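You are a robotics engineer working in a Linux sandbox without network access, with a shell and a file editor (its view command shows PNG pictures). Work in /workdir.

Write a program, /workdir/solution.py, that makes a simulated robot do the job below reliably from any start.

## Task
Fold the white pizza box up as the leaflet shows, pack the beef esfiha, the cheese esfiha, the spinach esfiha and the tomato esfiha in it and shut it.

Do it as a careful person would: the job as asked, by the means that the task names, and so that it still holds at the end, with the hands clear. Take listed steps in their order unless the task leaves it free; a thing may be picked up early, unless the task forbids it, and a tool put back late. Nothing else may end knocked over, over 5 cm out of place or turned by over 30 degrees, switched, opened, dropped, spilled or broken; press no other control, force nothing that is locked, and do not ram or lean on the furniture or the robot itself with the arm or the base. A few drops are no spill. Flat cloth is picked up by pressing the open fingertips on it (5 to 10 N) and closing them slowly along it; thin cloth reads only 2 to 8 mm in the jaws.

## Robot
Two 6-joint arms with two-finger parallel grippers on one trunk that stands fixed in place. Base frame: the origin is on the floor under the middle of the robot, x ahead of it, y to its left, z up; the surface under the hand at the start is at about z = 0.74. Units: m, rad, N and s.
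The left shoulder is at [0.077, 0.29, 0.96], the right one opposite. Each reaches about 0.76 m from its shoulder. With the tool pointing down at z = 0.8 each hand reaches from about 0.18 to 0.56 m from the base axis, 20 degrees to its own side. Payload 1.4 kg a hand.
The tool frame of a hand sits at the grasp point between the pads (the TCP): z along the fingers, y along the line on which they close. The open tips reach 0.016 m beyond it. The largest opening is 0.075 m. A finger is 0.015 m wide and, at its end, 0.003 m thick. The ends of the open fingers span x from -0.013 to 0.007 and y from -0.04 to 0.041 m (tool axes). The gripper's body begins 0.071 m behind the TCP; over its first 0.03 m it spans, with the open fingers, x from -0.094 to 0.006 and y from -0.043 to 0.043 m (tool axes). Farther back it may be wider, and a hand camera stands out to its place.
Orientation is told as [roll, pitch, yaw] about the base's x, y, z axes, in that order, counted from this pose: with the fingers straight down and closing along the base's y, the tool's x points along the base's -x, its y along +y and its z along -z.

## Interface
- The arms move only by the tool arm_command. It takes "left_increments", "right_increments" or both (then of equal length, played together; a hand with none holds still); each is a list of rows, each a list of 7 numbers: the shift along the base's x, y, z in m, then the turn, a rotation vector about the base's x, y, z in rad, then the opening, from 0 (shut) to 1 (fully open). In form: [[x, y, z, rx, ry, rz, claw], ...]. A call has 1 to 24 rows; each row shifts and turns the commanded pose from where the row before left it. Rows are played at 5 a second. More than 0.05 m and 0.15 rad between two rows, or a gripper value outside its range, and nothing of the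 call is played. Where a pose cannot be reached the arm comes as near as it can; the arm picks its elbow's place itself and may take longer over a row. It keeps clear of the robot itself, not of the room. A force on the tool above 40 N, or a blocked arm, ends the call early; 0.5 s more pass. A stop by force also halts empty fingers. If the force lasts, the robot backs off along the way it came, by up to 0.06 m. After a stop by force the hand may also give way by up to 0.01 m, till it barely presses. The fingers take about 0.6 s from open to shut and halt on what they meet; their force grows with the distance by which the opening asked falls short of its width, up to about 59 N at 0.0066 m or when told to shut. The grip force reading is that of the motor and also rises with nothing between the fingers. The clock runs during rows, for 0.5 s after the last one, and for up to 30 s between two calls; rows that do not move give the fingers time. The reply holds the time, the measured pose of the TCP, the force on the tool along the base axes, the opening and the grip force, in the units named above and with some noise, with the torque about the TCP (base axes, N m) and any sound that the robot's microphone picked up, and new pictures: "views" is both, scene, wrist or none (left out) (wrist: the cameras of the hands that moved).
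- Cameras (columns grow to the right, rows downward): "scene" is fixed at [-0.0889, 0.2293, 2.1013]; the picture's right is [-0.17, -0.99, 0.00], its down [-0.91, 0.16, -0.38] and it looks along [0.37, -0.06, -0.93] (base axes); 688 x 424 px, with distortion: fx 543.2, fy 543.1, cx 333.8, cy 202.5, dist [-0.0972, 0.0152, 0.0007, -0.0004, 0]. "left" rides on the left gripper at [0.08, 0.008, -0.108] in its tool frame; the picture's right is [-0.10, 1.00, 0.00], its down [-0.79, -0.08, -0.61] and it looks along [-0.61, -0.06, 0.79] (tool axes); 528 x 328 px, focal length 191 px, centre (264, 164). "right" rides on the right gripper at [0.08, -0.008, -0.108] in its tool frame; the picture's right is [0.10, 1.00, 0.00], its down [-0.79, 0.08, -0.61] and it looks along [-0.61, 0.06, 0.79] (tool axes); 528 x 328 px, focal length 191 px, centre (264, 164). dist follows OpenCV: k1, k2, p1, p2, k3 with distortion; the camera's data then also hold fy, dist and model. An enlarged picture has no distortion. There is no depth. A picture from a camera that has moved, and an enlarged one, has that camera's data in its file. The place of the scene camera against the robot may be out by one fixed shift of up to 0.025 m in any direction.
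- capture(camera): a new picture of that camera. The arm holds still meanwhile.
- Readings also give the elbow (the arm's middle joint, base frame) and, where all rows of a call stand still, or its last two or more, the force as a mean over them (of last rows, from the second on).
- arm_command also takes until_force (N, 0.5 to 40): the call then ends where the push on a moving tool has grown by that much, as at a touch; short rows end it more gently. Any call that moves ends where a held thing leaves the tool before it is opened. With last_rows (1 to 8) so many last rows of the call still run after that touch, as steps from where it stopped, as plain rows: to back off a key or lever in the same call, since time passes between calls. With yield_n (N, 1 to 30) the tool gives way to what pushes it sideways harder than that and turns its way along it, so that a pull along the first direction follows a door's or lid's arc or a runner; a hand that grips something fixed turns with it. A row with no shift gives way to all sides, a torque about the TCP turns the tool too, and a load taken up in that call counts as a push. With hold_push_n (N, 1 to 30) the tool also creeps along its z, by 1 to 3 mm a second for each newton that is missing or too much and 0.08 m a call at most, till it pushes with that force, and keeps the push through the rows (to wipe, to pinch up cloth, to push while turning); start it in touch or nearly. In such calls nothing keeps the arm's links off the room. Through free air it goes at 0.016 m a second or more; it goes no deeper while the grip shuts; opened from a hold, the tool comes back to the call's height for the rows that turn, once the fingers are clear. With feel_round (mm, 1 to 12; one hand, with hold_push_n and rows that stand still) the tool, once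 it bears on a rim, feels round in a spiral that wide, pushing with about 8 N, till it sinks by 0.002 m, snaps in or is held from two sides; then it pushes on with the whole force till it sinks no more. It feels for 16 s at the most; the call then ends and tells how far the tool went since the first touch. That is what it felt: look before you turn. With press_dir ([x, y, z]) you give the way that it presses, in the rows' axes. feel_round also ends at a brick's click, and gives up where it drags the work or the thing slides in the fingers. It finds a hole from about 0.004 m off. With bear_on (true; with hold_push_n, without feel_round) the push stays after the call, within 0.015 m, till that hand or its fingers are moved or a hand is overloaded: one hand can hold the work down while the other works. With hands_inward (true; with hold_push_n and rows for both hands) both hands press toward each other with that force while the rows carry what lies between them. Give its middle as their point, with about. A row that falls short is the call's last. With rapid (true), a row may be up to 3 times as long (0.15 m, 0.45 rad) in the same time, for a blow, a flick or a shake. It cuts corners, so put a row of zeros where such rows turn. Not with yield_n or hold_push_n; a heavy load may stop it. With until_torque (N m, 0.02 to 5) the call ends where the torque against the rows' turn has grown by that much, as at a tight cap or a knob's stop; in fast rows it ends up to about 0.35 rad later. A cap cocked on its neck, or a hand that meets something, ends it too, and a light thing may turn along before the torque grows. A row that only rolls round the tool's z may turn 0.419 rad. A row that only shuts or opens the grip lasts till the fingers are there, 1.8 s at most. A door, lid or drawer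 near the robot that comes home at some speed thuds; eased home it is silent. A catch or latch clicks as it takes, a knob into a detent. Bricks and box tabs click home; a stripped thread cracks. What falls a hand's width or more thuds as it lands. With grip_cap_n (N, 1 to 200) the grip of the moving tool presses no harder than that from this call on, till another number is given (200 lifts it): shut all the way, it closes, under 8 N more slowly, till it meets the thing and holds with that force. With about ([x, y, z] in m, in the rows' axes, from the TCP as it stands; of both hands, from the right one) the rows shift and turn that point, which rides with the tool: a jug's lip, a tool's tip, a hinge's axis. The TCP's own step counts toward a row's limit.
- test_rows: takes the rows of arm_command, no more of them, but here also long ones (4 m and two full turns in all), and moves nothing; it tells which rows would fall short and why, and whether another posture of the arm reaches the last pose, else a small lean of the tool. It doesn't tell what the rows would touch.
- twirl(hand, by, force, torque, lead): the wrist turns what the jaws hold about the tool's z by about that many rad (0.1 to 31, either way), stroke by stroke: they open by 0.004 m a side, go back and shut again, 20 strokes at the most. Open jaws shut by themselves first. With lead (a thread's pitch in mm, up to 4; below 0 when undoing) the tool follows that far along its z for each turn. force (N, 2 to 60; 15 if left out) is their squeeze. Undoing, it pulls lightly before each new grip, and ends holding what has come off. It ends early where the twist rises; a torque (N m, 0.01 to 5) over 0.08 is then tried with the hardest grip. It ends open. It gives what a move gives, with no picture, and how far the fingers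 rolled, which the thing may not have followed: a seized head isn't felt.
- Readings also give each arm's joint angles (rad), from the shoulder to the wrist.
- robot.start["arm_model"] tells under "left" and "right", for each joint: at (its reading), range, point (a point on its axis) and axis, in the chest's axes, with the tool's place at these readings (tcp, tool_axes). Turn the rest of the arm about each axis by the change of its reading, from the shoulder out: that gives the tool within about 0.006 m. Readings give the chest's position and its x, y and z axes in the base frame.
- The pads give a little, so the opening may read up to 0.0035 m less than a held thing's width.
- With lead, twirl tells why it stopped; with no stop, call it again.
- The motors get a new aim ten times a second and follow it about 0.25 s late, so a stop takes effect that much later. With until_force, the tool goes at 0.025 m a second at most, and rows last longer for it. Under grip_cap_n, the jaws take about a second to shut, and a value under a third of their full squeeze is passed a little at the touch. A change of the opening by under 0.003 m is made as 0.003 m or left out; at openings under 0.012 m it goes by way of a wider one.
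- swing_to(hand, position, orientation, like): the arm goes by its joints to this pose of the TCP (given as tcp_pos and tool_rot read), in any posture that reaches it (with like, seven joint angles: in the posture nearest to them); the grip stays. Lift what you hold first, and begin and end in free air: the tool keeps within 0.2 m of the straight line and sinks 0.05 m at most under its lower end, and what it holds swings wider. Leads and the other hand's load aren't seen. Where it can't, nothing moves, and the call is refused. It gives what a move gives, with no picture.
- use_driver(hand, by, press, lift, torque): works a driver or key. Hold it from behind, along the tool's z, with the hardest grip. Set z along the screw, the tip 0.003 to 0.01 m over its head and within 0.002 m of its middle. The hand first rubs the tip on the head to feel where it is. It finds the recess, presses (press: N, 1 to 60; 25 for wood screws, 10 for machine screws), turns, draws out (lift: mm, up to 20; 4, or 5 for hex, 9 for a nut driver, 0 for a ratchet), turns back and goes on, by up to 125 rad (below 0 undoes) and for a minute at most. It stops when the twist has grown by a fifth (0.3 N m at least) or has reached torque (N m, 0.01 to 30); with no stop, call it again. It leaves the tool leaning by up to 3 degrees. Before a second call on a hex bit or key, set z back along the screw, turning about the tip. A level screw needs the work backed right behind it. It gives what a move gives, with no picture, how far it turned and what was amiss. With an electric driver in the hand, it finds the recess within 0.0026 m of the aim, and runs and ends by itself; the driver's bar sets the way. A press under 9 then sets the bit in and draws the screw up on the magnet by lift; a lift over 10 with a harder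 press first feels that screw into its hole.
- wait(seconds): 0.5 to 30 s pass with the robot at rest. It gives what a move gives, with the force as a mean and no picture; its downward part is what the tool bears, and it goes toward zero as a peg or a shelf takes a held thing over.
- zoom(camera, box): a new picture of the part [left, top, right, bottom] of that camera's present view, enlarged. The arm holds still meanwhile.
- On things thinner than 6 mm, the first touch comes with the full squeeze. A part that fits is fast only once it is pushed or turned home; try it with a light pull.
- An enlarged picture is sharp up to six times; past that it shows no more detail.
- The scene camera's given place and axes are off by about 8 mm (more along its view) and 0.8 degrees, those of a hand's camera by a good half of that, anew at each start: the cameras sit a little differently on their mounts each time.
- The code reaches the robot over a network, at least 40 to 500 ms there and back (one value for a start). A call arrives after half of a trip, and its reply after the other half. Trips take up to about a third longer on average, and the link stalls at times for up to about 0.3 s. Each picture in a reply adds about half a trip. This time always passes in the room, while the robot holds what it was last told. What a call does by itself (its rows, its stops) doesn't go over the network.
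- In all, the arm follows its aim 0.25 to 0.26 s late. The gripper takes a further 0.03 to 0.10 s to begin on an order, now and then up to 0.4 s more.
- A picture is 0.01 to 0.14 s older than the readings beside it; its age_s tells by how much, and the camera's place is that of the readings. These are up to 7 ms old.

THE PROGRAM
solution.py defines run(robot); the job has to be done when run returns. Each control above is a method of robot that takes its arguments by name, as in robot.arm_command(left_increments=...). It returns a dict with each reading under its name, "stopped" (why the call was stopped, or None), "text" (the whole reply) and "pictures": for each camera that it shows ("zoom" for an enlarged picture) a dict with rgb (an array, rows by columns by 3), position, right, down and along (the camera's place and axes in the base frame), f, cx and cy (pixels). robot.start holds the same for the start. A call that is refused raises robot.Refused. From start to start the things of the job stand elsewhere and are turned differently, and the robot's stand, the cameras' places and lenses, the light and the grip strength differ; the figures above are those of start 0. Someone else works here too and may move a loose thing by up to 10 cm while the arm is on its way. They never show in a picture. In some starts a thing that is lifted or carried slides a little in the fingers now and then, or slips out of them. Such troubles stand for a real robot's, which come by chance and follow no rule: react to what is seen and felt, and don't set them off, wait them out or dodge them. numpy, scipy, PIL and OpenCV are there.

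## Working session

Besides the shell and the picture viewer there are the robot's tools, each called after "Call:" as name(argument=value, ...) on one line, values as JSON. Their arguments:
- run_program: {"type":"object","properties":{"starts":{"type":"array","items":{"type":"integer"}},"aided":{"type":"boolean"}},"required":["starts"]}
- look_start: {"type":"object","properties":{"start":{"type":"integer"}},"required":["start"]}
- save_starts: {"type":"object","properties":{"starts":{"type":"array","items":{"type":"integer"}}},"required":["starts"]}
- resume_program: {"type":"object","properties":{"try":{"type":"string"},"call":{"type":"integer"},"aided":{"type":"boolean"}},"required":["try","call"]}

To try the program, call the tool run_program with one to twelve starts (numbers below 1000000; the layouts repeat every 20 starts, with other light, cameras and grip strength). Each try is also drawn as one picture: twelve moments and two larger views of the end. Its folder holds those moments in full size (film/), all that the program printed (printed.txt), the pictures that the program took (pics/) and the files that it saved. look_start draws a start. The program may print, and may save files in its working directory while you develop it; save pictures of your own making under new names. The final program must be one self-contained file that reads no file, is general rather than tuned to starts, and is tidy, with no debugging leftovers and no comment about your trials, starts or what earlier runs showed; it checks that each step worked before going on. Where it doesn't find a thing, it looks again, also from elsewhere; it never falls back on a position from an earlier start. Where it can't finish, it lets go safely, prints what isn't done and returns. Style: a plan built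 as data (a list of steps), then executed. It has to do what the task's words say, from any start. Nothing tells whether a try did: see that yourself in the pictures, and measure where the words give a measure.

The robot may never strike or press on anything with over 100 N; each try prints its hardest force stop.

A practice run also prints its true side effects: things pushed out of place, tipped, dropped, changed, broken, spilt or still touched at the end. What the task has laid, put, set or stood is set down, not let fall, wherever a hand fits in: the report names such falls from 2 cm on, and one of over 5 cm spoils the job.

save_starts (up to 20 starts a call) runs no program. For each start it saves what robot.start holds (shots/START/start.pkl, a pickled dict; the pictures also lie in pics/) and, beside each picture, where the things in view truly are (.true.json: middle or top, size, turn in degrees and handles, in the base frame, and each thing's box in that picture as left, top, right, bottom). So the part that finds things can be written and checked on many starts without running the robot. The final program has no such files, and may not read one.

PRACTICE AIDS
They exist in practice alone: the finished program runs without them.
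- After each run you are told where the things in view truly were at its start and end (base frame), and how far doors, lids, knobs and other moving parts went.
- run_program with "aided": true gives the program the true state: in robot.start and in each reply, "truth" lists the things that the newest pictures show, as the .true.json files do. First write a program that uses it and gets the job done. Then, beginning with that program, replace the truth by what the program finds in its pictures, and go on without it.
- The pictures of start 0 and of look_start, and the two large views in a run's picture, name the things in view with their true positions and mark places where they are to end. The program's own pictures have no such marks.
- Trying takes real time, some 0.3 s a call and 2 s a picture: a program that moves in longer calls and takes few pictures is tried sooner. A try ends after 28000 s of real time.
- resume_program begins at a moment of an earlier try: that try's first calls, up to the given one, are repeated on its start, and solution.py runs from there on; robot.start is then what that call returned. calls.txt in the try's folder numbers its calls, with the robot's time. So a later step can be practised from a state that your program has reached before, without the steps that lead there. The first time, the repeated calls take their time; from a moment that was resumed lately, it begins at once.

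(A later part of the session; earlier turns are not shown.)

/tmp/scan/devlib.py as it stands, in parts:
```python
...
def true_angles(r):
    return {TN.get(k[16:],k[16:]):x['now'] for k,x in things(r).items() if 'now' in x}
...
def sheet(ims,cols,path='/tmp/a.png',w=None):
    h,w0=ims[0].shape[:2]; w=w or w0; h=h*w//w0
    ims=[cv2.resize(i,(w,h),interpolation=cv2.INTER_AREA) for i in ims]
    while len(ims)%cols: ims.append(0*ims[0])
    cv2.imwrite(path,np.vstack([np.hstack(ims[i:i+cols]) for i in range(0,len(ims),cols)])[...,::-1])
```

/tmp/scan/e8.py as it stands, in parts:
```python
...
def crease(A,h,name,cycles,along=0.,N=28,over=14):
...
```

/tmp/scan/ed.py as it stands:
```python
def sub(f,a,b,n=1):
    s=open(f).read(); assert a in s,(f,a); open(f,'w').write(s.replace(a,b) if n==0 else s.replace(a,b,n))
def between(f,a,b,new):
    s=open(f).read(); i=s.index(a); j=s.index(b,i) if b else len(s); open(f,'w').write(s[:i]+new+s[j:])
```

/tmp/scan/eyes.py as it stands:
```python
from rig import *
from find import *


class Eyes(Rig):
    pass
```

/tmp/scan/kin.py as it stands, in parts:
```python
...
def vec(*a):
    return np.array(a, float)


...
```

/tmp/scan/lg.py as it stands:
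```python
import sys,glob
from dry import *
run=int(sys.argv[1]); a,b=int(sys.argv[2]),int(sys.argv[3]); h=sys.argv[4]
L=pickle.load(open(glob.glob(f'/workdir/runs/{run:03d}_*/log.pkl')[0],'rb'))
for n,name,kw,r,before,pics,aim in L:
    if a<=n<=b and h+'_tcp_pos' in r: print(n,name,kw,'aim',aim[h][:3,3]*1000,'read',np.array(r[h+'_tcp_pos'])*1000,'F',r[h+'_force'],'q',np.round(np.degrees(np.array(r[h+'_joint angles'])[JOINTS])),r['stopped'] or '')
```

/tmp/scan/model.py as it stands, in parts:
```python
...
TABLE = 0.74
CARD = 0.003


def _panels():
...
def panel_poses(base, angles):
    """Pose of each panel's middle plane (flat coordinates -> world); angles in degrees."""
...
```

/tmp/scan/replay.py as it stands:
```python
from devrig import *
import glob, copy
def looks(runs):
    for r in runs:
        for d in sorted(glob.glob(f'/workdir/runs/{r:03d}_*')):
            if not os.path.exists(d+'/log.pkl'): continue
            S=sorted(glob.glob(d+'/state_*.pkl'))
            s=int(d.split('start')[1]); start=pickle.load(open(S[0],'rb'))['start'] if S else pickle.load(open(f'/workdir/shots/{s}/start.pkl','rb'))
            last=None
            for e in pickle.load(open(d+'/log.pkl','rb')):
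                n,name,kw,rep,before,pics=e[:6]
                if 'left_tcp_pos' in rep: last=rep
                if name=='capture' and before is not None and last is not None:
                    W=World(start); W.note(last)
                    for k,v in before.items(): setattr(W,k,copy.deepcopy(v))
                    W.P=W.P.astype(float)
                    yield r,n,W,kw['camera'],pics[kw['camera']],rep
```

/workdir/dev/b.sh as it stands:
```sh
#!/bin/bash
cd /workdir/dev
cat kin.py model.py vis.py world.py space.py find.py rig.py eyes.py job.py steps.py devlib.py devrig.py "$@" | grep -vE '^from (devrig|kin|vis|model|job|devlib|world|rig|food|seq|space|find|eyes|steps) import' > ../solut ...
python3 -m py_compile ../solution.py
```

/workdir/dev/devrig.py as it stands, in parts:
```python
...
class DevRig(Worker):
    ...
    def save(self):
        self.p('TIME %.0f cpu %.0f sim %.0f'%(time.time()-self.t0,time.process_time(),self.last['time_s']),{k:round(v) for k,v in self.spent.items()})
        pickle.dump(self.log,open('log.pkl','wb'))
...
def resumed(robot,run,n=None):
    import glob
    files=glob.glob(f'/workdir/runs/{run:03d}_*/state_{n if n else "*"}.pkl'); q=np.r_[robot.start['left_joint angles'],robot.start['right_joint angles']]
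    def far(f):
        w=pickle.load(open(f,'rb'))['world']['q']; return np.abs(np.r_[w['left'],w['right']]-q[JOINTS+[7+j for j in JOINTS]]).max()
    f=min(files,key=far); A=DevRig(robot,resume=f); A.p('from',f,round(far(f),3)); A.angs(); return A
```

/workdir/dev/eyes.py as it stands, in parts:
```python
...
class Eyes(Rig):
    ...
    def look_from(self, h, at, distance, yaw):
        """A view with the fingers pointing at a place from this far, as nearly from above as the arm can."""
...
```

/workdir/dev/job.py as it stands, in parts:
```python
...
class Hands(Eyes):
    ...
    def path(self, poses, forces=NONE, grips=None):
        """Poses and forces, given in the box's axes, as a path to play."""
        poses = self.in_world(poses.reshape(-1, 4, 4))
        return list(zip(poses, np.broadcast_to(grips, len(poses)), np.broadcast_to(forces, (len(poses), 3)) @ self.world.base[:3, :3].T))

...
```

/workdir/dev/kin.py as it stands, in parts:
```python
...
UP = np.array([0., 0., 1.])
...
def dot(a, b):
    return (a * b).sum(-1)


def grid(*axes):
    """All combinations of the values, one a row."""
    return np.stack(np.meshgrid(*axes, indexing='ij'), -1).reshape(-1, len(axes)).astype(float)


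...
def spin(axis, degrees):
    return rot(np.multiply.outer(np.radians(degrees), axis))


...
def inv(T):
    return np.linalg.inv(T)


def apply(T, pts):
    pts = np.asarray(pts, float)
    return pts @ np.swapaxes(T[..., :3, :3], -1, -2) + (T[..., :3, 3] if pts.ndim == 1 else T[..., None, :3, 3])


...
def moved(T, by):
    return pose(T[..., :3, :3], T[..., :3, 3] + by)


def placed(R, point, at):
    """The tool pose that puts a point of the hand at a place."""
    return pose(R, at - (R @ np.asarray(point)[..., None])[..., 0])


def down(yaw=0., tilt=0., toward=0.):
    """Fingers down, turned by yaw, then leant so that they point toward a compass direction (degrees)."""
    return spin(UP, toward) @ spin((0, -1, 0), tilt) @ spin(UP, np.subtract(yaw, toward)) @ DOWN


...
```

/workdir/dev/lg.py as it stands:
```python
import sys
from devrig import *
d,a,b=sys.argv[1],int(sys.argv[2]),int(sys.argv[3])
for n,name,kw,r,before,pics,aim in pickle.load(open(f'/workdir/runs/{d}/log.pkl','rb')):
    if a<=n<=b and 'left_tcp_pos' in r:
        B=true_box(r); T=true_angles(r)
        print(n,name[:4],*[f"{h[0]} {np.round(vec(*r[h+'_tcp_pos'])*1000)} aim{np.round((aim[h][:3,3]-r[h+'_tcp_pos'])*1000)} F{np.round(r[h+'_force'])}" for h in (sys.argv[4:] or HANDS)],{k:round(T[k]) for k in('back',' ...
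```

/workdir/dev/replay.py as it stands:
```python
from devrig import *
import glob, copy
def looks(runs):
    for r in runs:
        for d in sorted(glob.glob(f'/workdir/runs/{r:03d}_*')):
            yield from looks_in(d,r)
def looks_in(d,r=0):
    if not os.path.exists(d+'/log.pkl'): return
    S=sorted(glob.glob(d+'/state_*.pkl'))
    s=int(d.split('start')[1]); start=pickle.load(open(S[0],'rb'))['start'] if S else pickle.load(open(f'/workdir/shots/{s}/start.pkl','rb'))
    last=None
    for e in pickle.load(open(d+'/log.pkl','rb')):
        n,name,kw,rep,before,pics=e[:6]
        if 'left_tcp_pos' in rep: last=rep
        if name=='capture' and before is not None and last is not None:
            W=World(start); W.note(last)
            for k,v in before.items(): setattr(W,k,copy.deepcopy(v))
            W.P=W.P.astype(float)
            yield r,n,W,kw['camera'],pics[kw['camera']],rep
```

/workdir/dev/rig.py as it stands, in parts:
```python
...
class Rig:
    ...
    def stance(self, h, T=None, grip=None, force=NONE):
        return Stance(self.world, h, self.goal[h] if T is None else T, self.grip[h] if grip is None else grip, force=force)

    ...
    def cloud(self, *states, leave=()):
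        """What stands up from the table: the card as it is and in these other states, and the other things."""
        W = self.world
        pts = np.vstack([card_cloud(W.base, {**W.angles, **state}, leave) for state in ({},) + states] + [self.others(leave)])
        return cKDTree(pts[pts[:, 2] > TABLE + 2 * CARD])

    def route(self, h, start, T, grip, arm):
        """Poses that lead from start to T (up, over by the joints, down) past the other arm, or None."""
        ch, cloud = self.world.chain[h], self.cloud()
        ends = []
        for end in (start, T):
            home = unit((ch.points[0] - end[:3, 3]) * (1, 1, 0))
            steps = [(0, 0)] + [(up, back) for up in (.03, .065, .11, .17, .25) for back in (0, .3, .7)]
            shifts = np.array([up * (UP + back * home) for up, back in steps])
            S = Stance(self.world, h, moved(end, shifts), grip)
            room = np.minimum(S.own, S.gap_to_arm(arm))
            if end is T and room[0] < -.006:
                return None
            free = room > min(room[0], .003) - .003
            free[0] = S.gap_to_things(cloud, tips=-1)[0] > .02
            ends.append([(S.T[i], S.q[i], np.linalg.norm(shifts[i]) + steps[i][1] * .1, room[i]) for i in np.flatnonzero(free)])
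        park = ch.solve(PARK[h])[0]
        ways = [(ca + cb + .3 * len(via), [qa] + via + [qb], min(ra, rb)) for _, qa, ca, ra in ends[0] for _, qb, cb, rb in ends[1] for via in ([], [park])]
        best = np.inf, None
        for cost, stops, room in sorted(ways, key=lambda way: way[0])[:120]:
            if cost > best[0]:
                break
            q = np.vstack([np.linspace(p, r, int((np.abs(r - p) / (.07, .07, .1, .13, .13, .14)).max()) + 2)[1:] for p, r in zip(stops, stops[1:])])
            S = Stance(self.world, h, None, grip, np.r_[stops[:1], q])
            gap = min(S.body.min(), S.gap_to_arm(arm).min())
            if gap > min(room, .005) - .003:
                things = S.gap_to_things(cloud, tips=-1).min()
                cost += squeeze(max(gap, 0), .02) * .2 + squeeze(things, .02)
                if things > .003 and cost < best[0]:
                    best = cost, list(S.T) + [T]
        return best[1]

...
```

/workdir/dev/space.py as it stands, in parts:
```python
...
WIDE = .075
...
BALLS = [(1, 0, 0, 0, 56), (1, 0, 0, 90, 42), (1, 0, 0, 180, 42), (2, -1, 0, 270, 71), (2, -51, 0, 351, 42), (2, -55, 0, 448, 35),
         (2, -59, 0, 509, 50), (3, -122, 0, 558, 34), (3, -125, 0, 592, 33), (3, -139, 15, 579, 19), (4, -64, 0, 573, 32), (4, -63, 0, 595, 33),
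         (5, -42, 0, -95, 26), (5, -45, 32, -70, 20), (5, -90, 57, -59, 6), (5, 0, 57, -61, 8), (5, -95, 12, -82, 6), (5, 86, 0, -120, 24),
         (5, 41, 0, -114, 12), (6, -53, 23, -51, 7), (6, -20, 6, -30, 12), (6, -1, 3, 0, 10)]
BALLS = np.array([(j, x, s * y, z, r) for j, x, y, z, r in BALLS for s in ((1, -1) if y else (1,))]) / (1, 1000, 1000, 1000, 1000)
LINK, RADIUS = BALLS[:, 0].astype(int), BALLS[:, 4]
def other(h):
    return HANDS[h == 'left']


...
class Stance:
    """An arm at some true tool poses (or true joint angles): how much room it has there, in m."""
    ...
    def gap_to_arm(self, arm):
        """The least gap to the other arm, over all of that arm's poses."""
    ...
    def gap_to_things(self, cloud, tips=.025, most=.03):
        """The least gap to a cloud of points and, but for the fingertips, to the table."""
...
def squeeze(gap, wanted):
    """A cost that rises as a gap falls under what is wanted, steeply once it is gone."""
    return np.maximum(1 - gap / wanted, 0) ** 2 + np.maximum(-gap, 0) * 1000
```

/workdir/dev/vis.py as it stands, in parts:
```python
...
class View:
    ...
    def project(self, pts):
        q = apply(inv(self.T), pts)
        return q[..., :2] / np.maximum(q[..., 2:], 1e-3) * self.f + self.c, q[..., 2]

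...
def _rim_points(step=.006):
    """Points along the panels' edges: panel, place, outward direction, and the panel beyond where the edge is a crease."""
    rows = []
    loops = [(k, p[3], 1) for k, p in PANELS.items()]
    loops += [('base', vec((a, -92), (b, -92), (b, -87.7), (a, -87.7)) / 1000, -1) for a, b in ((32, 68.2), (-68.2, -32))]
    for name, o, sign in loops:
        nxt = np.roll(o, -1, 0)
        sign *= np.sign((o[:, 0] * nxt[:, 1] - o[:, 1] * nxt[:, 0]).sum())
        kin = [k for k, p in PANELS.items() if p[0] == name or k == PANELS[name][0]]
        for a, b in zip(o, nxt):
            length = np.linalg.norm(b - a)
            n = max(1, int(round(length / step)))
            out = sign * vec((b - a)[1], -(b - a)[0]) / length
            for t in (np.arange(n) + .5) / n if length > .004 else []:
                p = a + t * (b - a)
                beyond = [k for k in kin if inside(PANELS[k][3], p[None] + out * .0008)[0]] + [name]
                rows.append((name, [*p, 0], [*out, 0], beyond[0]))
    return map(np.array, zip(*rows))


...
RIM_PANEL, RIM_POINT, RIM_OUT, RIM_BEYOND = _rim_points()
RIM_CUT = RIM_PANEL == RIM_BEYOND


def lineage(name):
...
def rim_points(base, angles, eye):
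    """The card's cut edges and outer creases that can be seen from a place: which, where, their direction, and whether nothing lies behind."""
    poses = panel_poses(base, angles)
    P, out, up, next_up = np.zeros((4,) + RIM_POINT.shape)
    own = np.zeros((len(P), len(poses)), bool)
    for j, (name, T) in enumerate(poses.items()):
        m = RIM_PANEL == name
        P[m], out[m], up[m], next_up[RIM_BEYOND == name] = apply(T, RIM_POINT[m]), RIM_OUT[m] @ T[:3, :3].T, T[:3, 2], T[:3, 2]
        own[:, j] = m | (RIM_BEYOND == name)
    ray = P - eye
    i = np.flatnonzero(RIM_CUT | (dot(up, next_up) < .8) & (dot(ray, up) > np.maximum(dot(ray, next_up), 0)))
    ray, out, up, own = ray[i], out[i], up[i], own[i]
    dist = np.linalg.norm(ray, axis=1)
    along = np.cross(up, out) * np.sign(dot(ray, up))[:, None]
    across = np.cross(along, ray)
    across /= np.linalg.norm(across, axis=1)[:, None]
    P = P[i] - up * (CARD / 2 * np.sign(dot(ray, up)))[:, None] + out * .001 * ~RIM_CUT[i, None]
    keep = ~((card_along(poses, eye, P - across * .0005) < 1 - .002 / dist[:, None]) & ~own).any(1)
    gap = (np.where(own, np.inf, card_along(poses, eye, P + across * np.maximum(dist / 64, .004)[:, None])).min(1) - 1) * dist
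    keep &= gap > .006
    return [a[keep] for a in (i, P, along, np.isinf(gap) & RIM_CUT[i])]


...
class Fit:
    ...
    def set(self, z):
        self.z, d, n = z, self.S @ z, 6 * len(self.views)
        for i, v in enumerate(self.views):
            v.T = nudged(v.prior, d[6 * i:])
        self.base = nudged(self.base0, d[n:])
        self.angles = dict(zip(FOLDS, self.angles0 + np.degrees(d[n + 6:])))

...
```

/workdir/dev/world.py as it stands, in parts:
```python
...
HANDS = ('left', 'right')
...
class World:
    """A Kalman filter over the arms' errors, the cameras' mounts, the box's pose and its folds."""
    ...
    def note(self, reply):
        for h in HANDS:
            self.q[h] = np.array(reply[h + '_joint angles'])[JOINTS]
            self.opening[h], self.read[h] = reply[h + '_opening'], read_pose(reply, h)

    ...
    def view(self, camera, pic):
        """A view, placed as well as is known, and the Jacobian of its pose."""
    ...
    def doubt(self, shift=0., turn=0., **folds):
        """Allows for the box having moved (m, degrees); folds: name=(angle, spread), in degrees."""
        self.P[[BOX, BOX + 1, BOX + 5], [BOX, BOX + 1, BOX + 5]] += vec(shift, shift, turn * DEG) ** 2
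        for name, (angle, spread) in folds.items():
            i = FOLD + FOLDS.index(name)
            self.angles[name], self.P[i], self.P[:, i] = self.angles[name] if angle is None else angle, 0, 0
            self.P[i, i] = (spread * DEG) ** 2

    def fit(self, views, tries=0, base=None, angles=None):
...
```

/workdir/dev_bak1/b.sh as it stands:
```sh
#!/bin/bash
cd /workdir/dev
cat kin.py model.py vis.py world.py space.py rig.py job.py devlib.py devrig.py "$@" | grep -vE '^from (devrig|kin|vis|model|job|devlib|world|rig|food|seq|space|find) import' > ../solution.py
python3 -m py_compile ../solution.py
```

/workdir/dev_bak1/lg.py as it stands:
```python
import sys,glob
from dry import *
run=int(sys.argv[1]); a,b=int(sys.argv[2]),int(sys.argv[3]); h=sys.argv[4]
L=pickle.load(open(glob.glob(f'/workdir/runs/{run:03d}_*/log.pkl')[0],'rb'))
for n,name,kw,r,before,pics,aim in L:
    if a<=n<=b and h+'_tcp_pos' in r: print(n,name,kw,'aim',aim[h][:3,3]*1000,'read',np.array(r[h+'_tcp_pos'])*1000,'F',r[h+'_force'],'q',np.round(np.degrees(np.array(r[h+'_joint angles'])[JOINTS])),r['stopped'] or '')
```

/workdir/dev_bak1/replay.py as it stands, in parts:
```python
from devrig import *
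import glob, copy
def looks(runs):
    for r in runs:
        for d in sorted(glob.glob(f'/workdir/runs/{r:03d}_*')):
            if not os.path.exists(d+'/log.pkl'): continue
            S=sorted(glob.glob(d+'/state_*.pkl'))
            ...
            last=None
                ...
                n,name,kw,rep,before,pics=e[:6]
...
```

```bash
cd /workdir/runs; for s in 0 2 13 1; do echo "--- $s"; grep -n -E "BACK OFF a pose" -B7 073_start$s/trace.txt | cut -c1-200 | head -20; done
```

```text
--- 0
154-HEARD 362 heard: click, click
155-362 down r [  9.3 -92.6  11.4] F [ 0.  1. 22.] (17, 9.4, 20.5) inner=100 top=81 [-5.2  3.6  0.8]
156-370 locate (0.78, 95) [-5.2  3.6  0.8]
157-370 box [365. 124.   3.] [-4.6  3.9  0.8] sideF=89(-2) top=80(-1) inner=99(-1) front=90(-7)
158-== fold in the far wing 0.6 @370 1011s
159-370 plan ('left', [0.57], array([ 25.,   1.,  10., -15.]), array([ -9.2, 194. ])) 
160-HEARD 372 right : row 6 (row 6: the arm would meet the other arm; short by 0.036 m and 0.0 rad)
161:372 BACK OFF a pose is out of reach
162-HEARD 374 left : row 1 (row 1: the arm would meet the other arm; short by 0.018 m and 0.0 rad)
163-381 locate (0.74, 87) [-4.6  3.9  0.8]
164-381 box [365. 124.   4.] [-4.2  4.5  1. ] front=90(-7)
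165-== fold in the far wing 0.6 @381 1036s
166-381 plan ('left', [0.65], array([ 25.,   1.,  15., -15.]), array([ -9.1, 194. ])) 
167-HEARD 383 right : row 6 (row 6: the arm would meet the other arm; short by 0.032 m and 0.0 rad)
168:383 BACK OFF a pose is out of reach
169-HEARD 385 left : row 1 (row 1: the arm would meet the other arm; short by 0.018 m and 0.0 rad)
170-392 locate (0.77, 95) [-4.2  4.5  1. ]
171-392 box [365. 124.   3.] [-4.2  4.2  0.8] front=90(-7)
172-== fold in the far wing 0.6 @392 1061s
173-392 plan ('left', [0.74], array([ 25.,   1.,  10., -15.]), array([ -9.1, 194. ])) 
--- 2
153-HEARD 337 heard: click, click
154-337 down r [ -0.7 -93.2  12.6] F [ 0.  1. 23.] (17, 9.2, 17.7) inner=98 top=83 [14.9  1.3 -0.1]
155-345 locate (0.82, 114) [14.9  1.9  0. ]
156-345 box [375. 126.   0.] [14.5  0.8 -0.1] sideF=89(+0) top=82(-2) inner=97(+1) front=90(+2)
157-== fold in the far wing 1.3 @345 893s
158-345 plan ('left', [1.34], array([ 10.,   1.,   5., -15.]), array([ -9.4, 208.8])) 
159-HEARD 347 right : row 5 (row 5: the arm would meet the other arm; short by 0.016 m and 0.0 rad)
160:347 BACK OFF a pose is out of reach
161-HEARD 349 left : row 1 (row 1: the arm would meet the other arm; short by 0.019 m and 0.0 rad)
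162-356 locate (0.82, 116) [14.5  0.8 -0.1]
163-356 box [375. 125.   0.] [14.5  0.7 -0.1] 
164-== fold in the far wing 1.3 @356 918s
165-356 plan ('left', [1.44], array([ 25.,   1.,   5., -15.]), array([ -9.4, 208.8])) 
166-HEARD 358 right : row 5 (row 5: the arm would meet the other arm; short by 0.02 m and 0.0 rad)
167:358 BACK OFF a pose is out of reach
168-HEARD 360 left : row 1 (row 1: the arm would meet the other arm; short by 0.02 m and 0.0 rad)
169-367 locate (0.83, 118) [14.5  0.7 -0.1]
170-367 box [375. 126.   0.] [14.4  1.1 -0. ] 
171-== fold in the far wing 1.3 @367 940s
172-367 plan ('left', [1.41], array([ 10.,   1.,   5., -15.]), array([ -9.4, 208.8])) 
--- 13
174-379 plan (0.0, 'left', 'sideF', array([0., 0., 0.])) 
175-383 see (0.86, 50) [ 6.7 -9.6 -1.1]
176-385 pinched l [91.   1.2 24.8] F [-1.  0.  1.] 2.5  [  7.9 -10.3  -1.1]
177-391 locate (0.78, 120) [ 8.4 -9.4 -0.9]
178-391 box [362.  96.  -1.] [ 8.6 -8.8 -1. ] 
179-391 plan ('left', [0.93], array([ 25.,   1.,   5., -15.]), array([  5.7, 179. ])) 
180-HEARD 393 right : row 4 (row 4: the arm would meet the other arm; short by 0.011 m and 0.0 rad)
181:393 BACK OFF a pose is out of reach
182-HEARD 395 left : row 1 (row 1: the arm would meet the other arm; short by 0.013 m and 0.0 rad)
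183-402 locate (0.78, 123) [ 8.6 -8.8 -1. ]
184-402 box [361.  96.  -1.] [ 8.  -9.2 -1.1] 
185-== fold in the far wing 0.9 @402 1080s
186-402 plan ('left', [1.17], array([ 25.,   1.,   5., -15.]), array([  5.7, 179. ])) 
187-HEARD 404 right : row 4 (row 4: the arm would meet the other arm; short by 0.009 m and 0.0 rad)
188:404 BACK OFF a pose is out of reach
--- 1
12-46 locate (0.93, 81) [-10.1   8.4   2.6]
13-50 locate (0.96, 59) [-10.    8.6   2.6]
14-66 food c[-4.  4.] b[-4. -2.] s[1. 5.] t[ 2. 10.] 
15-78 table 0.139 0.531 
16-== raise the far side wall 0.5 @78 170s
17-78 plan ('left', [0.46, 22.67], array([ 25.,   0.,  10., -15.]), array([10.4, -5.9])) 
18-HEARD 80 right : row 24 (row 24: the arm would meet the other arm; short by 0.019 m and 0.07 rad)
19:80 BACK OFF a pose is out of reach
```

```bash
cd /workdir/dev; cat > t62.py <<'E'
from devrig import *
import glob
for d in sorted(glob.glob('/workdir/runs/0[67]*_start*')):
    if not os.path.exists(d+'/log.pkl'): continue
    S=sorted(glob.glob(d+'/state_*.pkl'))
    if not S: continue
    start=pickle.load(open(S[0],'rb'))['start']; W=World(start); W.x[:]=0
    seen=set()
    for e in pickle.load(open(d+'/log.pkl','rb')):
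        n,name,kw,r=e[:4]
        m=re.findall(r'(left|right) hand out of reach.*?row (\d+): ([^;]*); short by ([\d.]+) m',r['text'])
        if m and 'left_tcp_pos' in r:
            W.note(r); St={h:Stance(W,h,None,W.opening[h],W.q[h]) for h in HANDS}
            a,b=St['left'].balls[0],St['right'].balls[0]
            D=np.linalg.norm(a[:,None]-b,axis=2)-RADIUS[:,None]-RADIUS
            i,j=np.unravel_index(D.argmin(),D.shape)
            key=(m[0][0],m[0][2],i,j)
            if key in seen: continue
            seen.add(key)
            print(d[14:],n,m[0][0][0],m[0][1],m[0][2][10:],m[0][3],'gap %.0f'%(D.min()*1000),np.int32(BALLS[i]*(1,1000,1000,1000,1000)),np.int32(BALLS[j]*(1,1000,1000,1000,1000)),'body %.0f %.0f'%(St['left'].body*1000,St['right'].body*1000))
E
python3 t62.py | tail -50; python3 lg.py 073_start0 370 374; python3 lg.py 073_start6 451 461
```

```text
067_start17 435 r 1 uld meet the robot's body 0.012 gap 55 [ 6 -1  3  0 10] [ 6 -1  3  0 10] body 195 -1
067_start17 439 r 1 uld meet the robot's body 0.024 gap 61 [ 6 -1  3  0 10] [  6 -20   6 -30  12] body 208 3
069_start3 569 r 11  its end (1 is at the shoulder) 0.001 gap 455 [  2  -1   0 270  71] [  2  -1   0 270  71] body 89 238
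073_start0 372 r 6 uld meet the other arm 0.036 gap -10 [   5   86    0 -120   24] [   3 -125    0  592   33] body 105 72
073_start0 374 l 1 uld meet the other arm 0.018 gap -11 [   5   86    0 -120   24] [   3 -125    0  592   33] body 109 71
073_start1 80 r 24 uld meet the other arm 0.019 gap 31 [  2 -51   0 351  42] [   3 -125    0  592   33] body 170 125
073_start13 393 r 4 uld meet the other arm 0.011 gap -7 [   5   86    0 -120   24] [   3 -125    0  592   33] body 108 95
073_start13 395 l 1 uld meet the other arm 0.013 gap -15 [   5   86    0 -120   24] [   3 -125    0  592   33] body 111 96
073_start2 347 r 5 uld meet the other arm 0.016 gap -20 [   5   86    0 -120   24] [   3 -125    0  592   33] body 106 70
073_start2 349 l 1 uld meet the other arm 0.019 gap -20 [   5   86    0 -120   24] [   3 -125    0  592   33] body 107 70
073_start4 150 l 1 uld meet the robot's body 0.005 gap 40 [   5   86    0 -120   24] [   5   86    0 -120   24] body -0 96
371 arm_ l [341. 198. 940.] aim[ 1.  0. -0.] F[-0. -1.  1.] r [ 310.  113. 1024.] aim[  22.  210. -237.] F[-1. -5. -2.] {'back': 0, 'lid': 0} 
372 arm_ l [346. 199. 939.] aim[-4. -1.  1.] F[ 1.  2. -2.] r [294. 233. 926.] aim[  38.   90. -138.] F[-3. -4.  1.] {'back': 0, 'lid': 0} 
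373 arm_ l [347. 199. 938.] aim[-2. -0.  1.] F[2. 1. 0.] r [295. 233. 925.] aim[-1.  1. -3.] F[-2. -5.  1.] {'back': 0, 'lid': 0} 
374 arm_ l [352. 198. 945.] aim[-7.  1. 45.] F[ 2.  0. -4.] r [295. 234. 926.] aim[-1. -0. -4.] F[-2. -3.  1.] {'back': 0, 'lid': 0} 
452 arm_ l [340. 360. 794.] aim[ 1. -1.  1.] F[ 0.  1. -0.] r [ 268. -426.  962.] aim[-0.  0. -0.] F[ 1. -1.  0.] {'back': 0, 'lid': 0} 
453 arm_ l [340. 361. 794.] aim[ 0. -1.  1.] F[-1. -0. -1.] r [414. 303. 911.] aim[   3.    0. -130.] F[-0.  0.  2.] {'back': 0, 'lid': 0} 
454 arm_ l [360. 397. 787.] aim[-20. -37.   8.] F[  1.   8. -17.] r [419. 340. 844.] aim[ -2. -36. -62.] F[ -4. -10.  20.] {'back': 0, 'lid': 0} 
455 wait l [360. 397. 787.] aim[-20. -37.   8.] F[  1.   8. -17.] r [419. 340. 844.] aim[ -2. -36. -62.] F[-3. -9. 20.] {'back': 0, 'lid': 0} 
457 arm_ l [357. 386. 789.] aim[ 3. 11. -2.] F[-1. -0.  0.] r [419. 312. 766.] aim[-2. -8.  4.] F[-3. -4.  1.] {'back': 0, 'lid': 2} stopped in row 3 (ri
458 arm_ l [353. 374. 791.] aim[ 5. 12. -2.] F[ 1. -0.  1.] r [418. 311. 764.] aim[0. 1. 2.] F[-2. -3.  2.] {'back': 0, 'lid': 0} 
459 arm_ l [348. 370. 839.] aim[ 6. 12. -1.] F[-1.  1. -3.] r [418. 311. 764.] aim[0. 1. 2.] F[-3. -3.  2.] {'back': 0, 'lid': 0} 
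460 arm_ l [348. 370. 839.] aim[ 5. 12. -1.] F[-1.  2. -1.] r [421. 316. 773.] aim[-3. -5. -9.] F[1. 2. 3.] {'back': 0, 'lid': 0} 
461 arm_ l [348. 370. 839.] aim[ 5. 12. -1.] F[-0.  0. -0.] r [394. 291. 791.] aim[2. 4. 9.] F[ 5.  7. -3.] {'back': 0, 'lid': 0} 
```

```bash
cd /workdir/dev; cat ed.py; cat t49.py | head -30; cat > t63.py <<'E'
from replay import *
ims=[]
for s,N in ((2,637),(9,603),(4,669),(12,None),(5,None),(7,None)):
  L=[x for x in looks_in(f'/workdir/runs/073_start{s}')]
  r,n,W,cam,pic,rep=[x for x in L if x[1]==N][0] if N else L[-1]
  ims.append(pic['rgb']); print(s,n,cam,{k:round(v) for k,v in true_angles(rep).items() if k in('back','lid','flap')})
sheet(ims,3)
E
python3 t63.py
```

```text
def sub(f,a,b,n=1):
    s=open(f).read(); assert a in s,(f,a); open(f,'w').write(s.replace(a,b) if n==0 else s.replace(a,b,n))
def between(f,a,b,new):
    s=open(f).read(); i=s.index(a); j=s.index(b,i) if b else len(s); open(f,'w').write(s[:i]+new+s[j:])
from replay import *
from PIL import Image
def draw(v,fit,name,k=2):
    fit.set(fit.z); rim=rim_in_view(v,fit.base,fit.angles)
    im=cv2.resize(v.rgb,None,fx=k,fy=k,interpolation=cv2.INTER_CUBIC)
    for p in rim['px']: cv2.circle(im,tuple(np.int32((p+.5)*k)),1,(255,0,0),-1)
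    Image.fromarray(im).save(name)
if __name__=='__main__':
  for r,n,W,cam,pic,rep in looks([67]):
    if n not in(340,427): continue
    v=W.view(cam,pic); T=true_angles(rep); print(n,{k:round(T[k]) for k in('front','top','inner') if k in T},{k:round(W.angles[k]) for k in('front','top','inner')})
    best=W.fit([v],2); print(' best',round(best.score),round(best.share,2),[round(best.angles[k]) for k in('front','top','inner')]); draw(v,best,f'/tmp/f{n}.png')
    for g in ((0,0,0),(43,1,1),(50,15,3),(55,35,6),(60,45,25),(70,55,50),(80,65,75),(90,81,98)):
        f=W.fit([v],0,best.base,{**best.angles,**dict(zip(('front','top','inner'),g))}); print('  ',g,round(f.score),round(f.share,2),[round(f.angles[k]) for k in('front','top','inner')])
2 637 left {'lid': 93, 'flap': 87, 'back': 89}
9 603 left {'lid': 94, 'flap': 86, 'back': 88}
4 669 left {'lid': 94, 'flap': 86, 'back': 88}
12 733 left {'lid': 94, 'flap': 85, 'back': 88}
5 678 left {'lid': 93, 'flap': 87, 'back': 89}
7 692 left {'lid': 94, 'flap': 86, 'back': 88}
```

View /tmp/a.png

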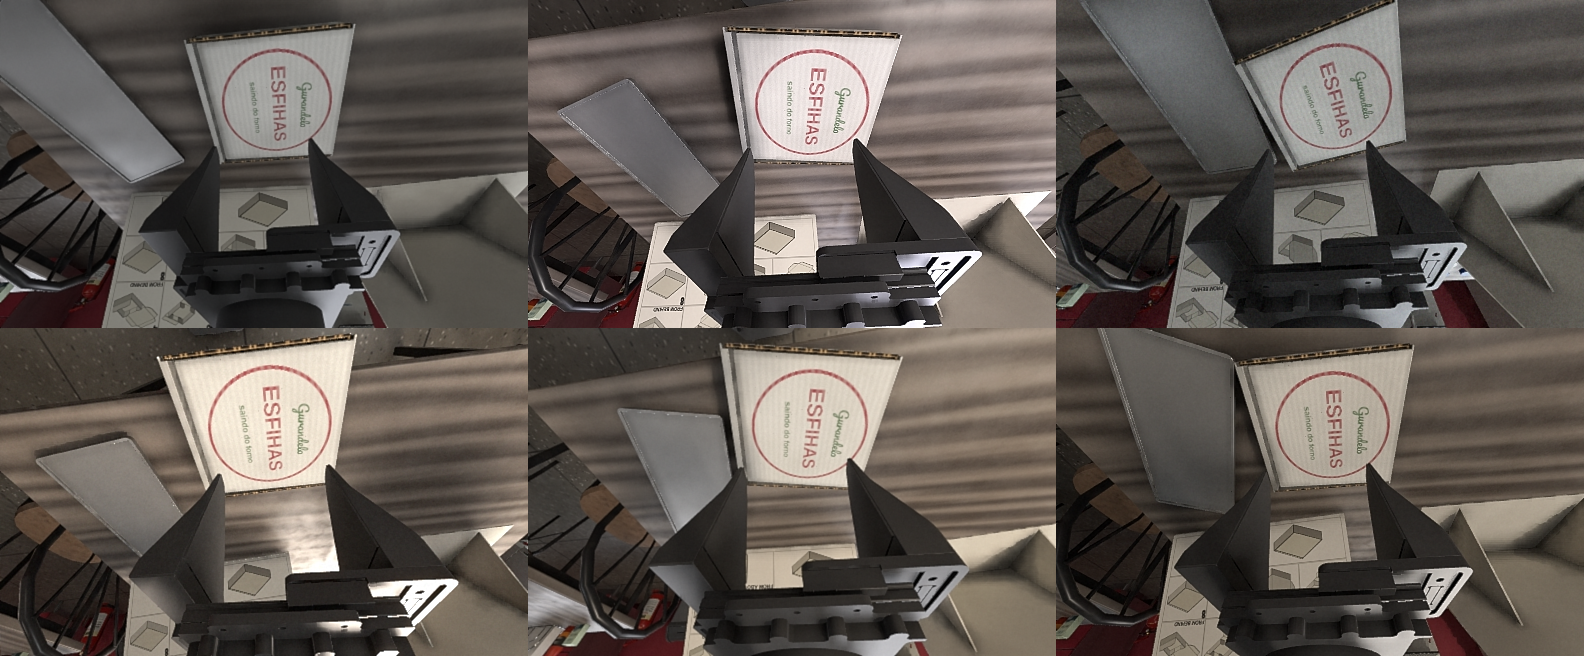

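```bash
cd /workdir/dev; cat > t64.py <<'E'
from replay import *
ims=[]
for s,N in ((2,637),(9,603),(4,669),(12,733),(5,678),(7,692)):
  r,n,W,cam,pic,rep=[x for x in looks_in(f'/workdir/runs/073_start{s}') if x[1]==N][0]
  v=W.view(cam,pic); T=true_angles(rep)
  W.doubt(.003,1,**{k:(a,.5) for k,a in T.items()})
  f=W.fit([v],1); f.set(f.z)
  L=panel_poses(f.base,f.angles)['lid']
  us,vs=np.arange(-.1,.1,.0005),np.arange(.13,.35,.0005)
  px,_=v.project(apply(L,grid(us,vs,[-CARD/2])).reshape(len(us),-1,3))
  im=cv2.remap(v.rgb,px.astype('f4'),None,cv2.INTER_CUBIC); ims.append(im)
  g=im.astype(float); red=(g[...,0]-g[...,1])/(g.sum(2)+30); red-=np.median(red)
  U,V=np.meshgrid(us,vs,indexing='ij'); c=vec(0,.236)
  for _ in range(6):
    R=np.hypot(U-c[0],V-c[1]); m=(R>.066)&(R<.083)&(red>.4*np.percentile(red[(R>.066)&(R<.083)],97))
    A=np.c_[2*U[m],2*V[m],np.ones(m.sum())]; x=np.linalg.lstsq(A,U[m]**2+V[m]**2,rcond=None)[0]; c=x[:2]; rad=np.sqrt(x[2]+c@c)
  prof=[np.median(g.mean(2)[(np.abs(R-q)<.00025)]) for q in np.arange(.069,.081,.001)]
  print(s,round(f.share,2),round(f.score),c*1000,round(rad*1000,1),np.round(prof))
sheet(ims,3)
E
python3 t64.py
```

```text
2 0.68 50 [ -5.8 236.1] 74.9 [160. 159. 159. 153. 126. 110. 115. 114. 143. 154. 156. 158.]
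9 0.66 54 [ -2.7 236.2] 74.9 [228. 230. 228. 223. 186. 150. 153. 156. 213. 225. 226. 226.]
4 0.66 59 [ -3.2 236.1] 74.8 [164. 165. 163. 158. 131. 113. 115. 118. 153. 158. 163. 165.]
12 0.78 74 [ -0.5 236.3] 75.0 [228. 228. 227. 222. 191. 163. 165. 162. 208. 224. 227. 229.]
5 0.69 60 [  0.2 236.1] 75.1 [208. 208. 206. 201. 174. 148. 150. 146. 184. 202. 205. 207.]
7 0.74 71 [  0.1 236.2] 75.0 [172. 172. 171. 167. 146. 116. 119. 114. 148. 170. 172. 172.]
```

View /tmp/a.png

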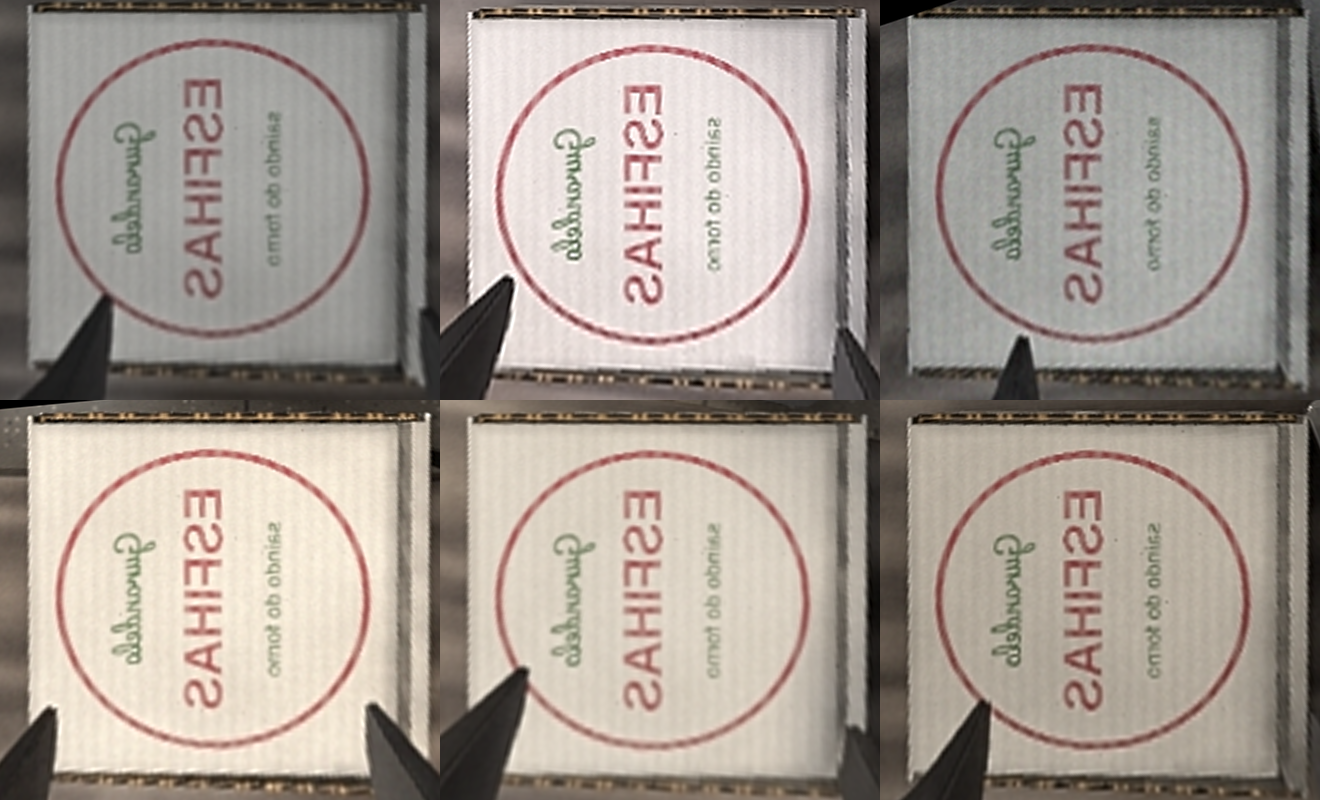

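```bash
cd /workdir/dev; cat > p1.py <<'E'
from ed import *
sub('vis.py','''    """Points along the panels' edges: panel, place, outward direction, and the panel beyond where the edge is a crease."""''','''    """Points along the panels' edges, the slots and the lid's printed ring: panel, place, outward direction, and the panel beyond a crease."""''')
sub('vis.py','''    for name, o, sign in loops:''','''    loops += [('lid', (spin(UP, np.arange(0, 360, 7.2)) @ vec(r, 0, 0))[:, :2] + RING[:2], sign) for r, sign in ((.073, 1), (.077, -1))]
    for name, o, sign in loops:''')
sub('vis.py','''RIM_CUT = RIM_PANEL == RIM_BEYOND
''','''RIM_CUT = RIM_PANEL == RIM_BEYOND
RIM_PRINT = np.linalg.norm(RIM_POINT - RING, axis=1) < .08
''')
sub('vis.py','''    i = np.flatnonzero(RIM_CUT | (dot''','''    i = np.flatnonzero(RIM_CUT & (~RIM_PRINT | (dot(ray, up) > .03)) | (dot''')
sub('vis.py','''np.isinf(gap) & RIM_CUT[i])]''','''np.isinf(gap) & RIM_CUT[i] | RIM_PRINT[i])]''')
sub('vis.py','''    """The card's cut edges and outer creases that can''','''    """The card's cut edges, outer creases and print that can''')
sub('model.py','''CARD = 0.003
''','''CARD = 0.003
RING = vec(0, .2361, 0)
''')
between('rig.py',"            S = Stance(self.world, h, moved(end, shifts), grip)","        park = ch.solve","""            S = Stance(self.world, h, moved(end, np.linspace(0, shifts, 9)), grip)
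            room, things = np.minimum(S.own, S.gap_to_arm(arm)), S.gap_to_things(cloud, tips=-1)
            if end is T and room[0, 0] < -.006:
                return None
            free = room.min(0) > min(room[0, 0], .003) - .003
            free[0] = things[0, 0] > .02
            cost = np.linalg.norm(shifts, axis=1) + vec(*steps)[:, 1] * .1 + np.clip(min(things[0, 0], .01) - things.min(0), 0, 1) * 30
            ends.append([(S.q[-1, i], cost[i], room[-1, i]) for i in np.flatnonzero(free)])
""")
sub('rig.py',"for _, qa, ca, ra in ends[0] for _, qb, cb, rb in ends[1]","for qa, ca, ra in ends[0] for qb, cb, rb in ends[1]")
sub('rig.py',"cost += squeeze(max(gap, 0), .02) * .2 + squeeze(things, .02)","cost += squeeze(max(gap, 0), .035) * .4 + squeeze(things, .02)")
E
python3 p1.py
cat > t65.py <<'E'
from replay import *
K=('back','lid','flap')
for s in (2,4,9,12,5,7,10,13,11,0):
  L=[x for x in looks_in(f'/workdir/runs/073_start{s}') if x[2].angles['lid']>40]
  for r,n,W,cam,pic,rep in L[:7]:
    v=W.view(cam,pic); T=true_angles(rep); out=[]
    best=W.fit([v],2)
    print(s,n,cam[0],[round(T.get(k,-99)) for k in K],'prior',[round(W.angles[k]) for k in K],'best',round(best.score),round(best.share,2),[round(best.angles[k]) for k in K],end=' | ')
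    if cam=='left':
      for g in ((86,78,68),(86,78,-7),(88,93,86)):
        f=W.fit([v],0,best.base,{**best.angles,**dict(zip(K,g))}); print(round(f.score),round(f.share,2),[round(f.angles[k]) for k in K],end=' ')
    print()
E
python3 t65.py
```

```text
2 619 r [90, 67, 68] prior [90, 68, 69] best 57 0.64 [90, 67, 69] | 
2 637 l [89, 93, 87] prior [88, 93, 86] best 106 0.65 [88, 94, 86] | 99 0.63 [89, 84, 71] 75 0.57 [89, 85, -7] 106 0.65 [88, 94, 86] 
2 641 r [91, 91, 89] prior [89, 82, 76] best 21 0.5 [90, 82, 75] | 
2 651 l [-99, 58, 73] prior [90, 82, 75] best 22 0.41 [98, 79, 74] | 21 0.41 [90, 76, 86] -12 0.32 [86, 77, -8] -3 0.34 [89, 89, 86] 
2 661 l [-99, 64, 73] prior [96, 79, 76] best -6 0.34 [109, 70, 76] | -5 0.34 [89, 80, 70] -11 0.32 [92, 76, -7] -1 0.35 [83, 97, 86] 
2 666 r [34, 41, -99] prior [96, 73, 59] best -3 0.34 [97, 73, 59] | 
2 675 l [-99, 47, -99] prior [96, 73, 59] best -41 0.23 [96, 73, 59] | -32 0.26 [86, 78, 68] -34 0.25 [86, 78, -7] -29 0.27 [88, 93, 86] 
4 651 r [90, 65, 70] prior [90, 68, 70] best 37 0.68 [90, 66, 70] | 
4 669 l [88, 94, 86] prior [88, 93, 86] best 93 0.62 [88, 94, 86] | 103 0.63 [88, 83, 75] 53 0.51 [88, 79, -7] 93 0.62 [88, 94, 86] 
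4 673 r [91, 91, 89] prior [89, 82, 75] best 2 0.4 [89, 83, 74] | 
4 683 l [-99, 58, 74] prior [88, 83, 75] best -20 0.3 [81, 81, 75] | -23 0.29 [83, 80, 63] -19 0.29 [87, 75, -5] -20 0.29 [86, 97, 86] 
4 694 l [55, 59, 74] prior [90, 82, 74] best -4 0.35 [91, 69, 70] | 1 0.35 [89, 72, 70] -22 0.29 [89, 72, -4] -30 0.27 [88, 94, 86] 
4 704 l [22, 64, 2] prior [86, 73, 71] best -64 0.18 [78, 83, 76] | -65 0.17 [84, 77, 71] -61 0.18 [85, 75, -7] -69 0.15 [82, 92, 86] 
4 708 l [18, 55, 22] prior [86, 73, 71] best -35 0.22 [92, 82, 71] | -40 0.17 [87, 79, 68] -38 0.2 [87, 78, -5] -43 0.21 [85, 96, 86] 
9 585 r [90, 69, 68] prior [90, 68, 66] best 99 0.67 [90, 70, 66] | 
9 603 l [88, 94, 86] prior [88, 93, 86] best 113 0.66 [91, 93, 86] | 89 0.58 [88, 85, 71] 59 0.51 [88, 84, -7] 115 0.66 [91, 93, 86] 
9 607 r [91, 91, 89] prior [89, 84, 72] best 10 0.45 [88, 84, 73] | 
9 617 l [-99, 58, 74] prior [88, 84, 73] best 14 0.39 [82, 87, 70] | 15 0.39 [82, 87, 70] -19 0.3 [83, 80, -7] -1 0.35 [92, 93, 86] 
9 627 l [-99, 84, 112] prior [100, 78, 76] best -49 0.23 [108, 74, 76] | -56 0.2 [86, 77, 69] -55 0.2 [80, 83, -3] -52 0.22 [89, 92, 86] 
9 631 l [31, 63, 74] prior [107, 71, 76] best -86 0.07 [107, 70, 76] | -71 0.07 [86, 78, 68] -72 0.07 [86, 78, -7] -91 0.06 [88, 93, 86] 
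9 639 l [38, 55, 74] prior [107, 71, 76] best 25 0.42 [105, 84, 76] | -14 0.31 [84, 82, 69] -8 0.33 [84, 82, -6] 17 0.4 [86, 98, 86] 
12 691 r [90, 65, 68] prior [90, 68, 68] best 48 0.65 [91, 65, 68] | 
12 709 l [88, 94, 86] prior [88, 93, 86] best 79 0.6 [88, 94, 86] | 98 0.64 [88, 91, 59] 54 0.51 [87, 82, -6] 81 0.61 [88, 94, 86] 
12 713 r [91, 92, 89] prior [88, 79, 81] best -2 0.36 [88, 79, 81] | 
12 721 l [88, 94, 85] prior [88, 79, 81] best 82 0.61 [88, 95, 81] | 58 0.51 [86, 86, 70] 45 0.49 [84, 87, -6] 84 0.61 [88, 95, 86] 
12 725 r [91, 92, 89] prior [90, 74, 88] best -4 0.32 [90, 73, 88] | 
12 733 l [88, 94, 85] prior [90, 74, 88] best 91 0.63 [98, 84, 88] | 10 0.38 [95, 80, 57] 21 0.42 [97, 77, -5] 93 0.64 [98, 85, 86] 
5 660 r [90, 68, 70] prior [90, 68, 73] best 65 0.57 [90, 70, 73] | 
5 678 l [89, 93, 87] prior [88, 93, 86] best 95 0.61 [89, 94, 86] | 74 0.55 [89, 79, 67] 65 0.53 [89, 82, -7] 96 0.61 [89, 94, 86] 
7 674 r [90, 67, 67] prior [90, 68, 67] best 61 0.65 [90, 68, 67] | 
7 692 l [88, 94, 86] prior [88, 93, 86] best 86 0.61 [88, 94, 86] | 79 0.57 [89, 81, 64] 73 0.57 [88, 83, -5] 87 0.61 [88, 95, 86] 
10 832 r [90, 65, 68] prior [90, 68, 69] best 57 0.72 [90, 66, 69] | 
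10 850 l [88, 94, 86] prior [88, 93, 86] best 103 0.64 [88, 94, 86] | 82 0.57 [88, 83, 73] 33 0.45 [89, 80, -8] 104 0.64 [88, 94, 86] 
13 601 r [90, 65, 68] prior [90, 68, 70] best 63 0.7 [90, 66, 70] | 
13 619 l [88, 94, 86] prior [88, 93, 86] best 98 0.63 [87, 95, 86] | 94 0.62 [89, 81, 78] 63 0.54 [88, 83, -7] 98 0.63 [87, 95, 86] 
11 696 r [5, -99, -99] prior [90, 68, 61] best 13 0.43 [90, 68, 61] | 
11 714 l [5, -99, -99] prior [88, 93, 86] best 17 0.4 [94, 85, 86] | 0 0.36 [94, 71, 81] -19 0.3 [86, 79, -8] 3 0.36 [87, 96, 86] 
11 718 l [5, -99, -99] prior [98, 80, 86] best -20 0.27 [98, 80, 86] | -10 0.31 [86, 78, 68] -6 0.32 [86, 78, -7] -3 0.35 [88, 93, 86] 
11 726 l [5, -99, -99] prior [98, 80, 86] best 15 0.39 [98, 80, 86] | -23 0.29 [86, 78, 66] -26 0.28 [86, 78, -6] 0 0.35 [88, 93, 86] 
11 730 r [5, -99, -99] prior [98, 80, 86] best -36 0.21 [98, 80, 87] | 
11 738 l [4, -99, -99] prior [98, 80, 86] best 11 0.4 [112, 77, 86] | -11 0.32 [92, 76, 75] -19 0.29 [86, 82, -7] -17 0.3 [84, 97, 86] 
11 742 l [4, -99, -99] prior [112, 81, 86] best -8 0.32 [112, 86, 86] | -11 0.3 [86, 78, 65] -34 0.17 [86, 78, -6] -25 0.25 [88, 93, 86] 
```

```bash
cd /workdir/dev; cat > p2.py <<'E'
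from ed import *
between('eyes.py',"    def look_from(","        targets = {other(h)",'''    def look_from(self, h, at, distance, yaw, slant=0):
        """A view with the fingers pointing at a place from this far, as nearly at this slant as the arm can."""
        heading, g = self.heading(h, at), grid((-25, 0, 25), (0, 8, 16, 24, 32, 40), (-40, -20, 0, 20, 40), (1, .8, 1.25))
        T = placed(down(yaw + g[:, 0], g[:, 1], heading + g[:, 2]), np.outer(distance * g[:, 3], (-.12, 0, 1)), at)
        S = self.stance(h, T, WIDE)
        cost = ((g - (0, 0, 0, 1)) ** 2 / vec(60, np.inf, 90, .4) ** 2).sum(1) + 8 * (1 - T[:, :3, 2] @ down(yaw, slant, yaw)[:, 2])
        cost += squeeze(S.own, .02) + squeeze(S.gap_to_things(self.cloud(), tips=-1, most=.02), .02)
''')
E
python3 p2.py
cat > e23.py <<'E'
LOOKS=[('left',.2,.04,.2,0,0),('left',.12,.06,.17,0,24),('left',.12,.06,.14,0,40),('right',0,.03,.14,80,32),('right',.1,.06,.17,40,24),('left',.15,.06,.17,-40,24)]
def run(robot):
    A=resumed(robot,73); A.loud=True; W=A.world
    T=true_angles(robot.start); W.angles.update(T); print({k:round(T[k]) for k in ('back','lid','flap') if k in T})
    for h,v,z,d,yaw,slant in LOOKS:
        try:
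            view=A.look_from(h,apply(W.base,vec(0,v,z)),d,yaw,slant)
            print(A.n,np.round(apply(inv(W.base),view.T[:3,3])*1000),np.round(view.T[:3,2],2))
        except Trouble as e: print(e)
    A.save()
E
./b.sh e23.py; cd ../runs; for s in 2 5 4 1; do echo $s; grep -E "^== (fold in the flap|pack the beef|shut|end)" 073_start$s/brief.txt | head -6; done
```

```text
2
== fold in the flap 0.4 @506 1206s
== pack the beef esfiha 0.1 @529 1256s
== shut the lid 0.8 @606 1389s
== shut the lid 1.3 @637 1443s
== shut the lid 2.7 @651 1473s
== shut the lid 3.0 @661 1513s
5
== fold in the flap 0.4 @497 1303s
== pack the beef esfiha 0.1 @520 1364s
== shut the lid 1.0 @647 1580s
== end @678 1637s
4
== fold in the flap 0.1 @510 1294s
== pack the beef esfiha 0.1 @533 1353s
== shut the lid 0.2 @638 1526s
== shut the lid 1.2 @669 1590s
== shut the lid 1.1 @683 1627s
== shut the lid 2.0 @694 1655s
1
== fold in the flap 0.1 @467 1401s
== pack the beef esfiha 0.1 @490 1465s
== shut the lid 0.2 @581 1658s
== shut the lid 0.1 @606 1730s
== shut the lid 0.9 @630 1798s
== shut the lid 4.0 @650 1846s
```

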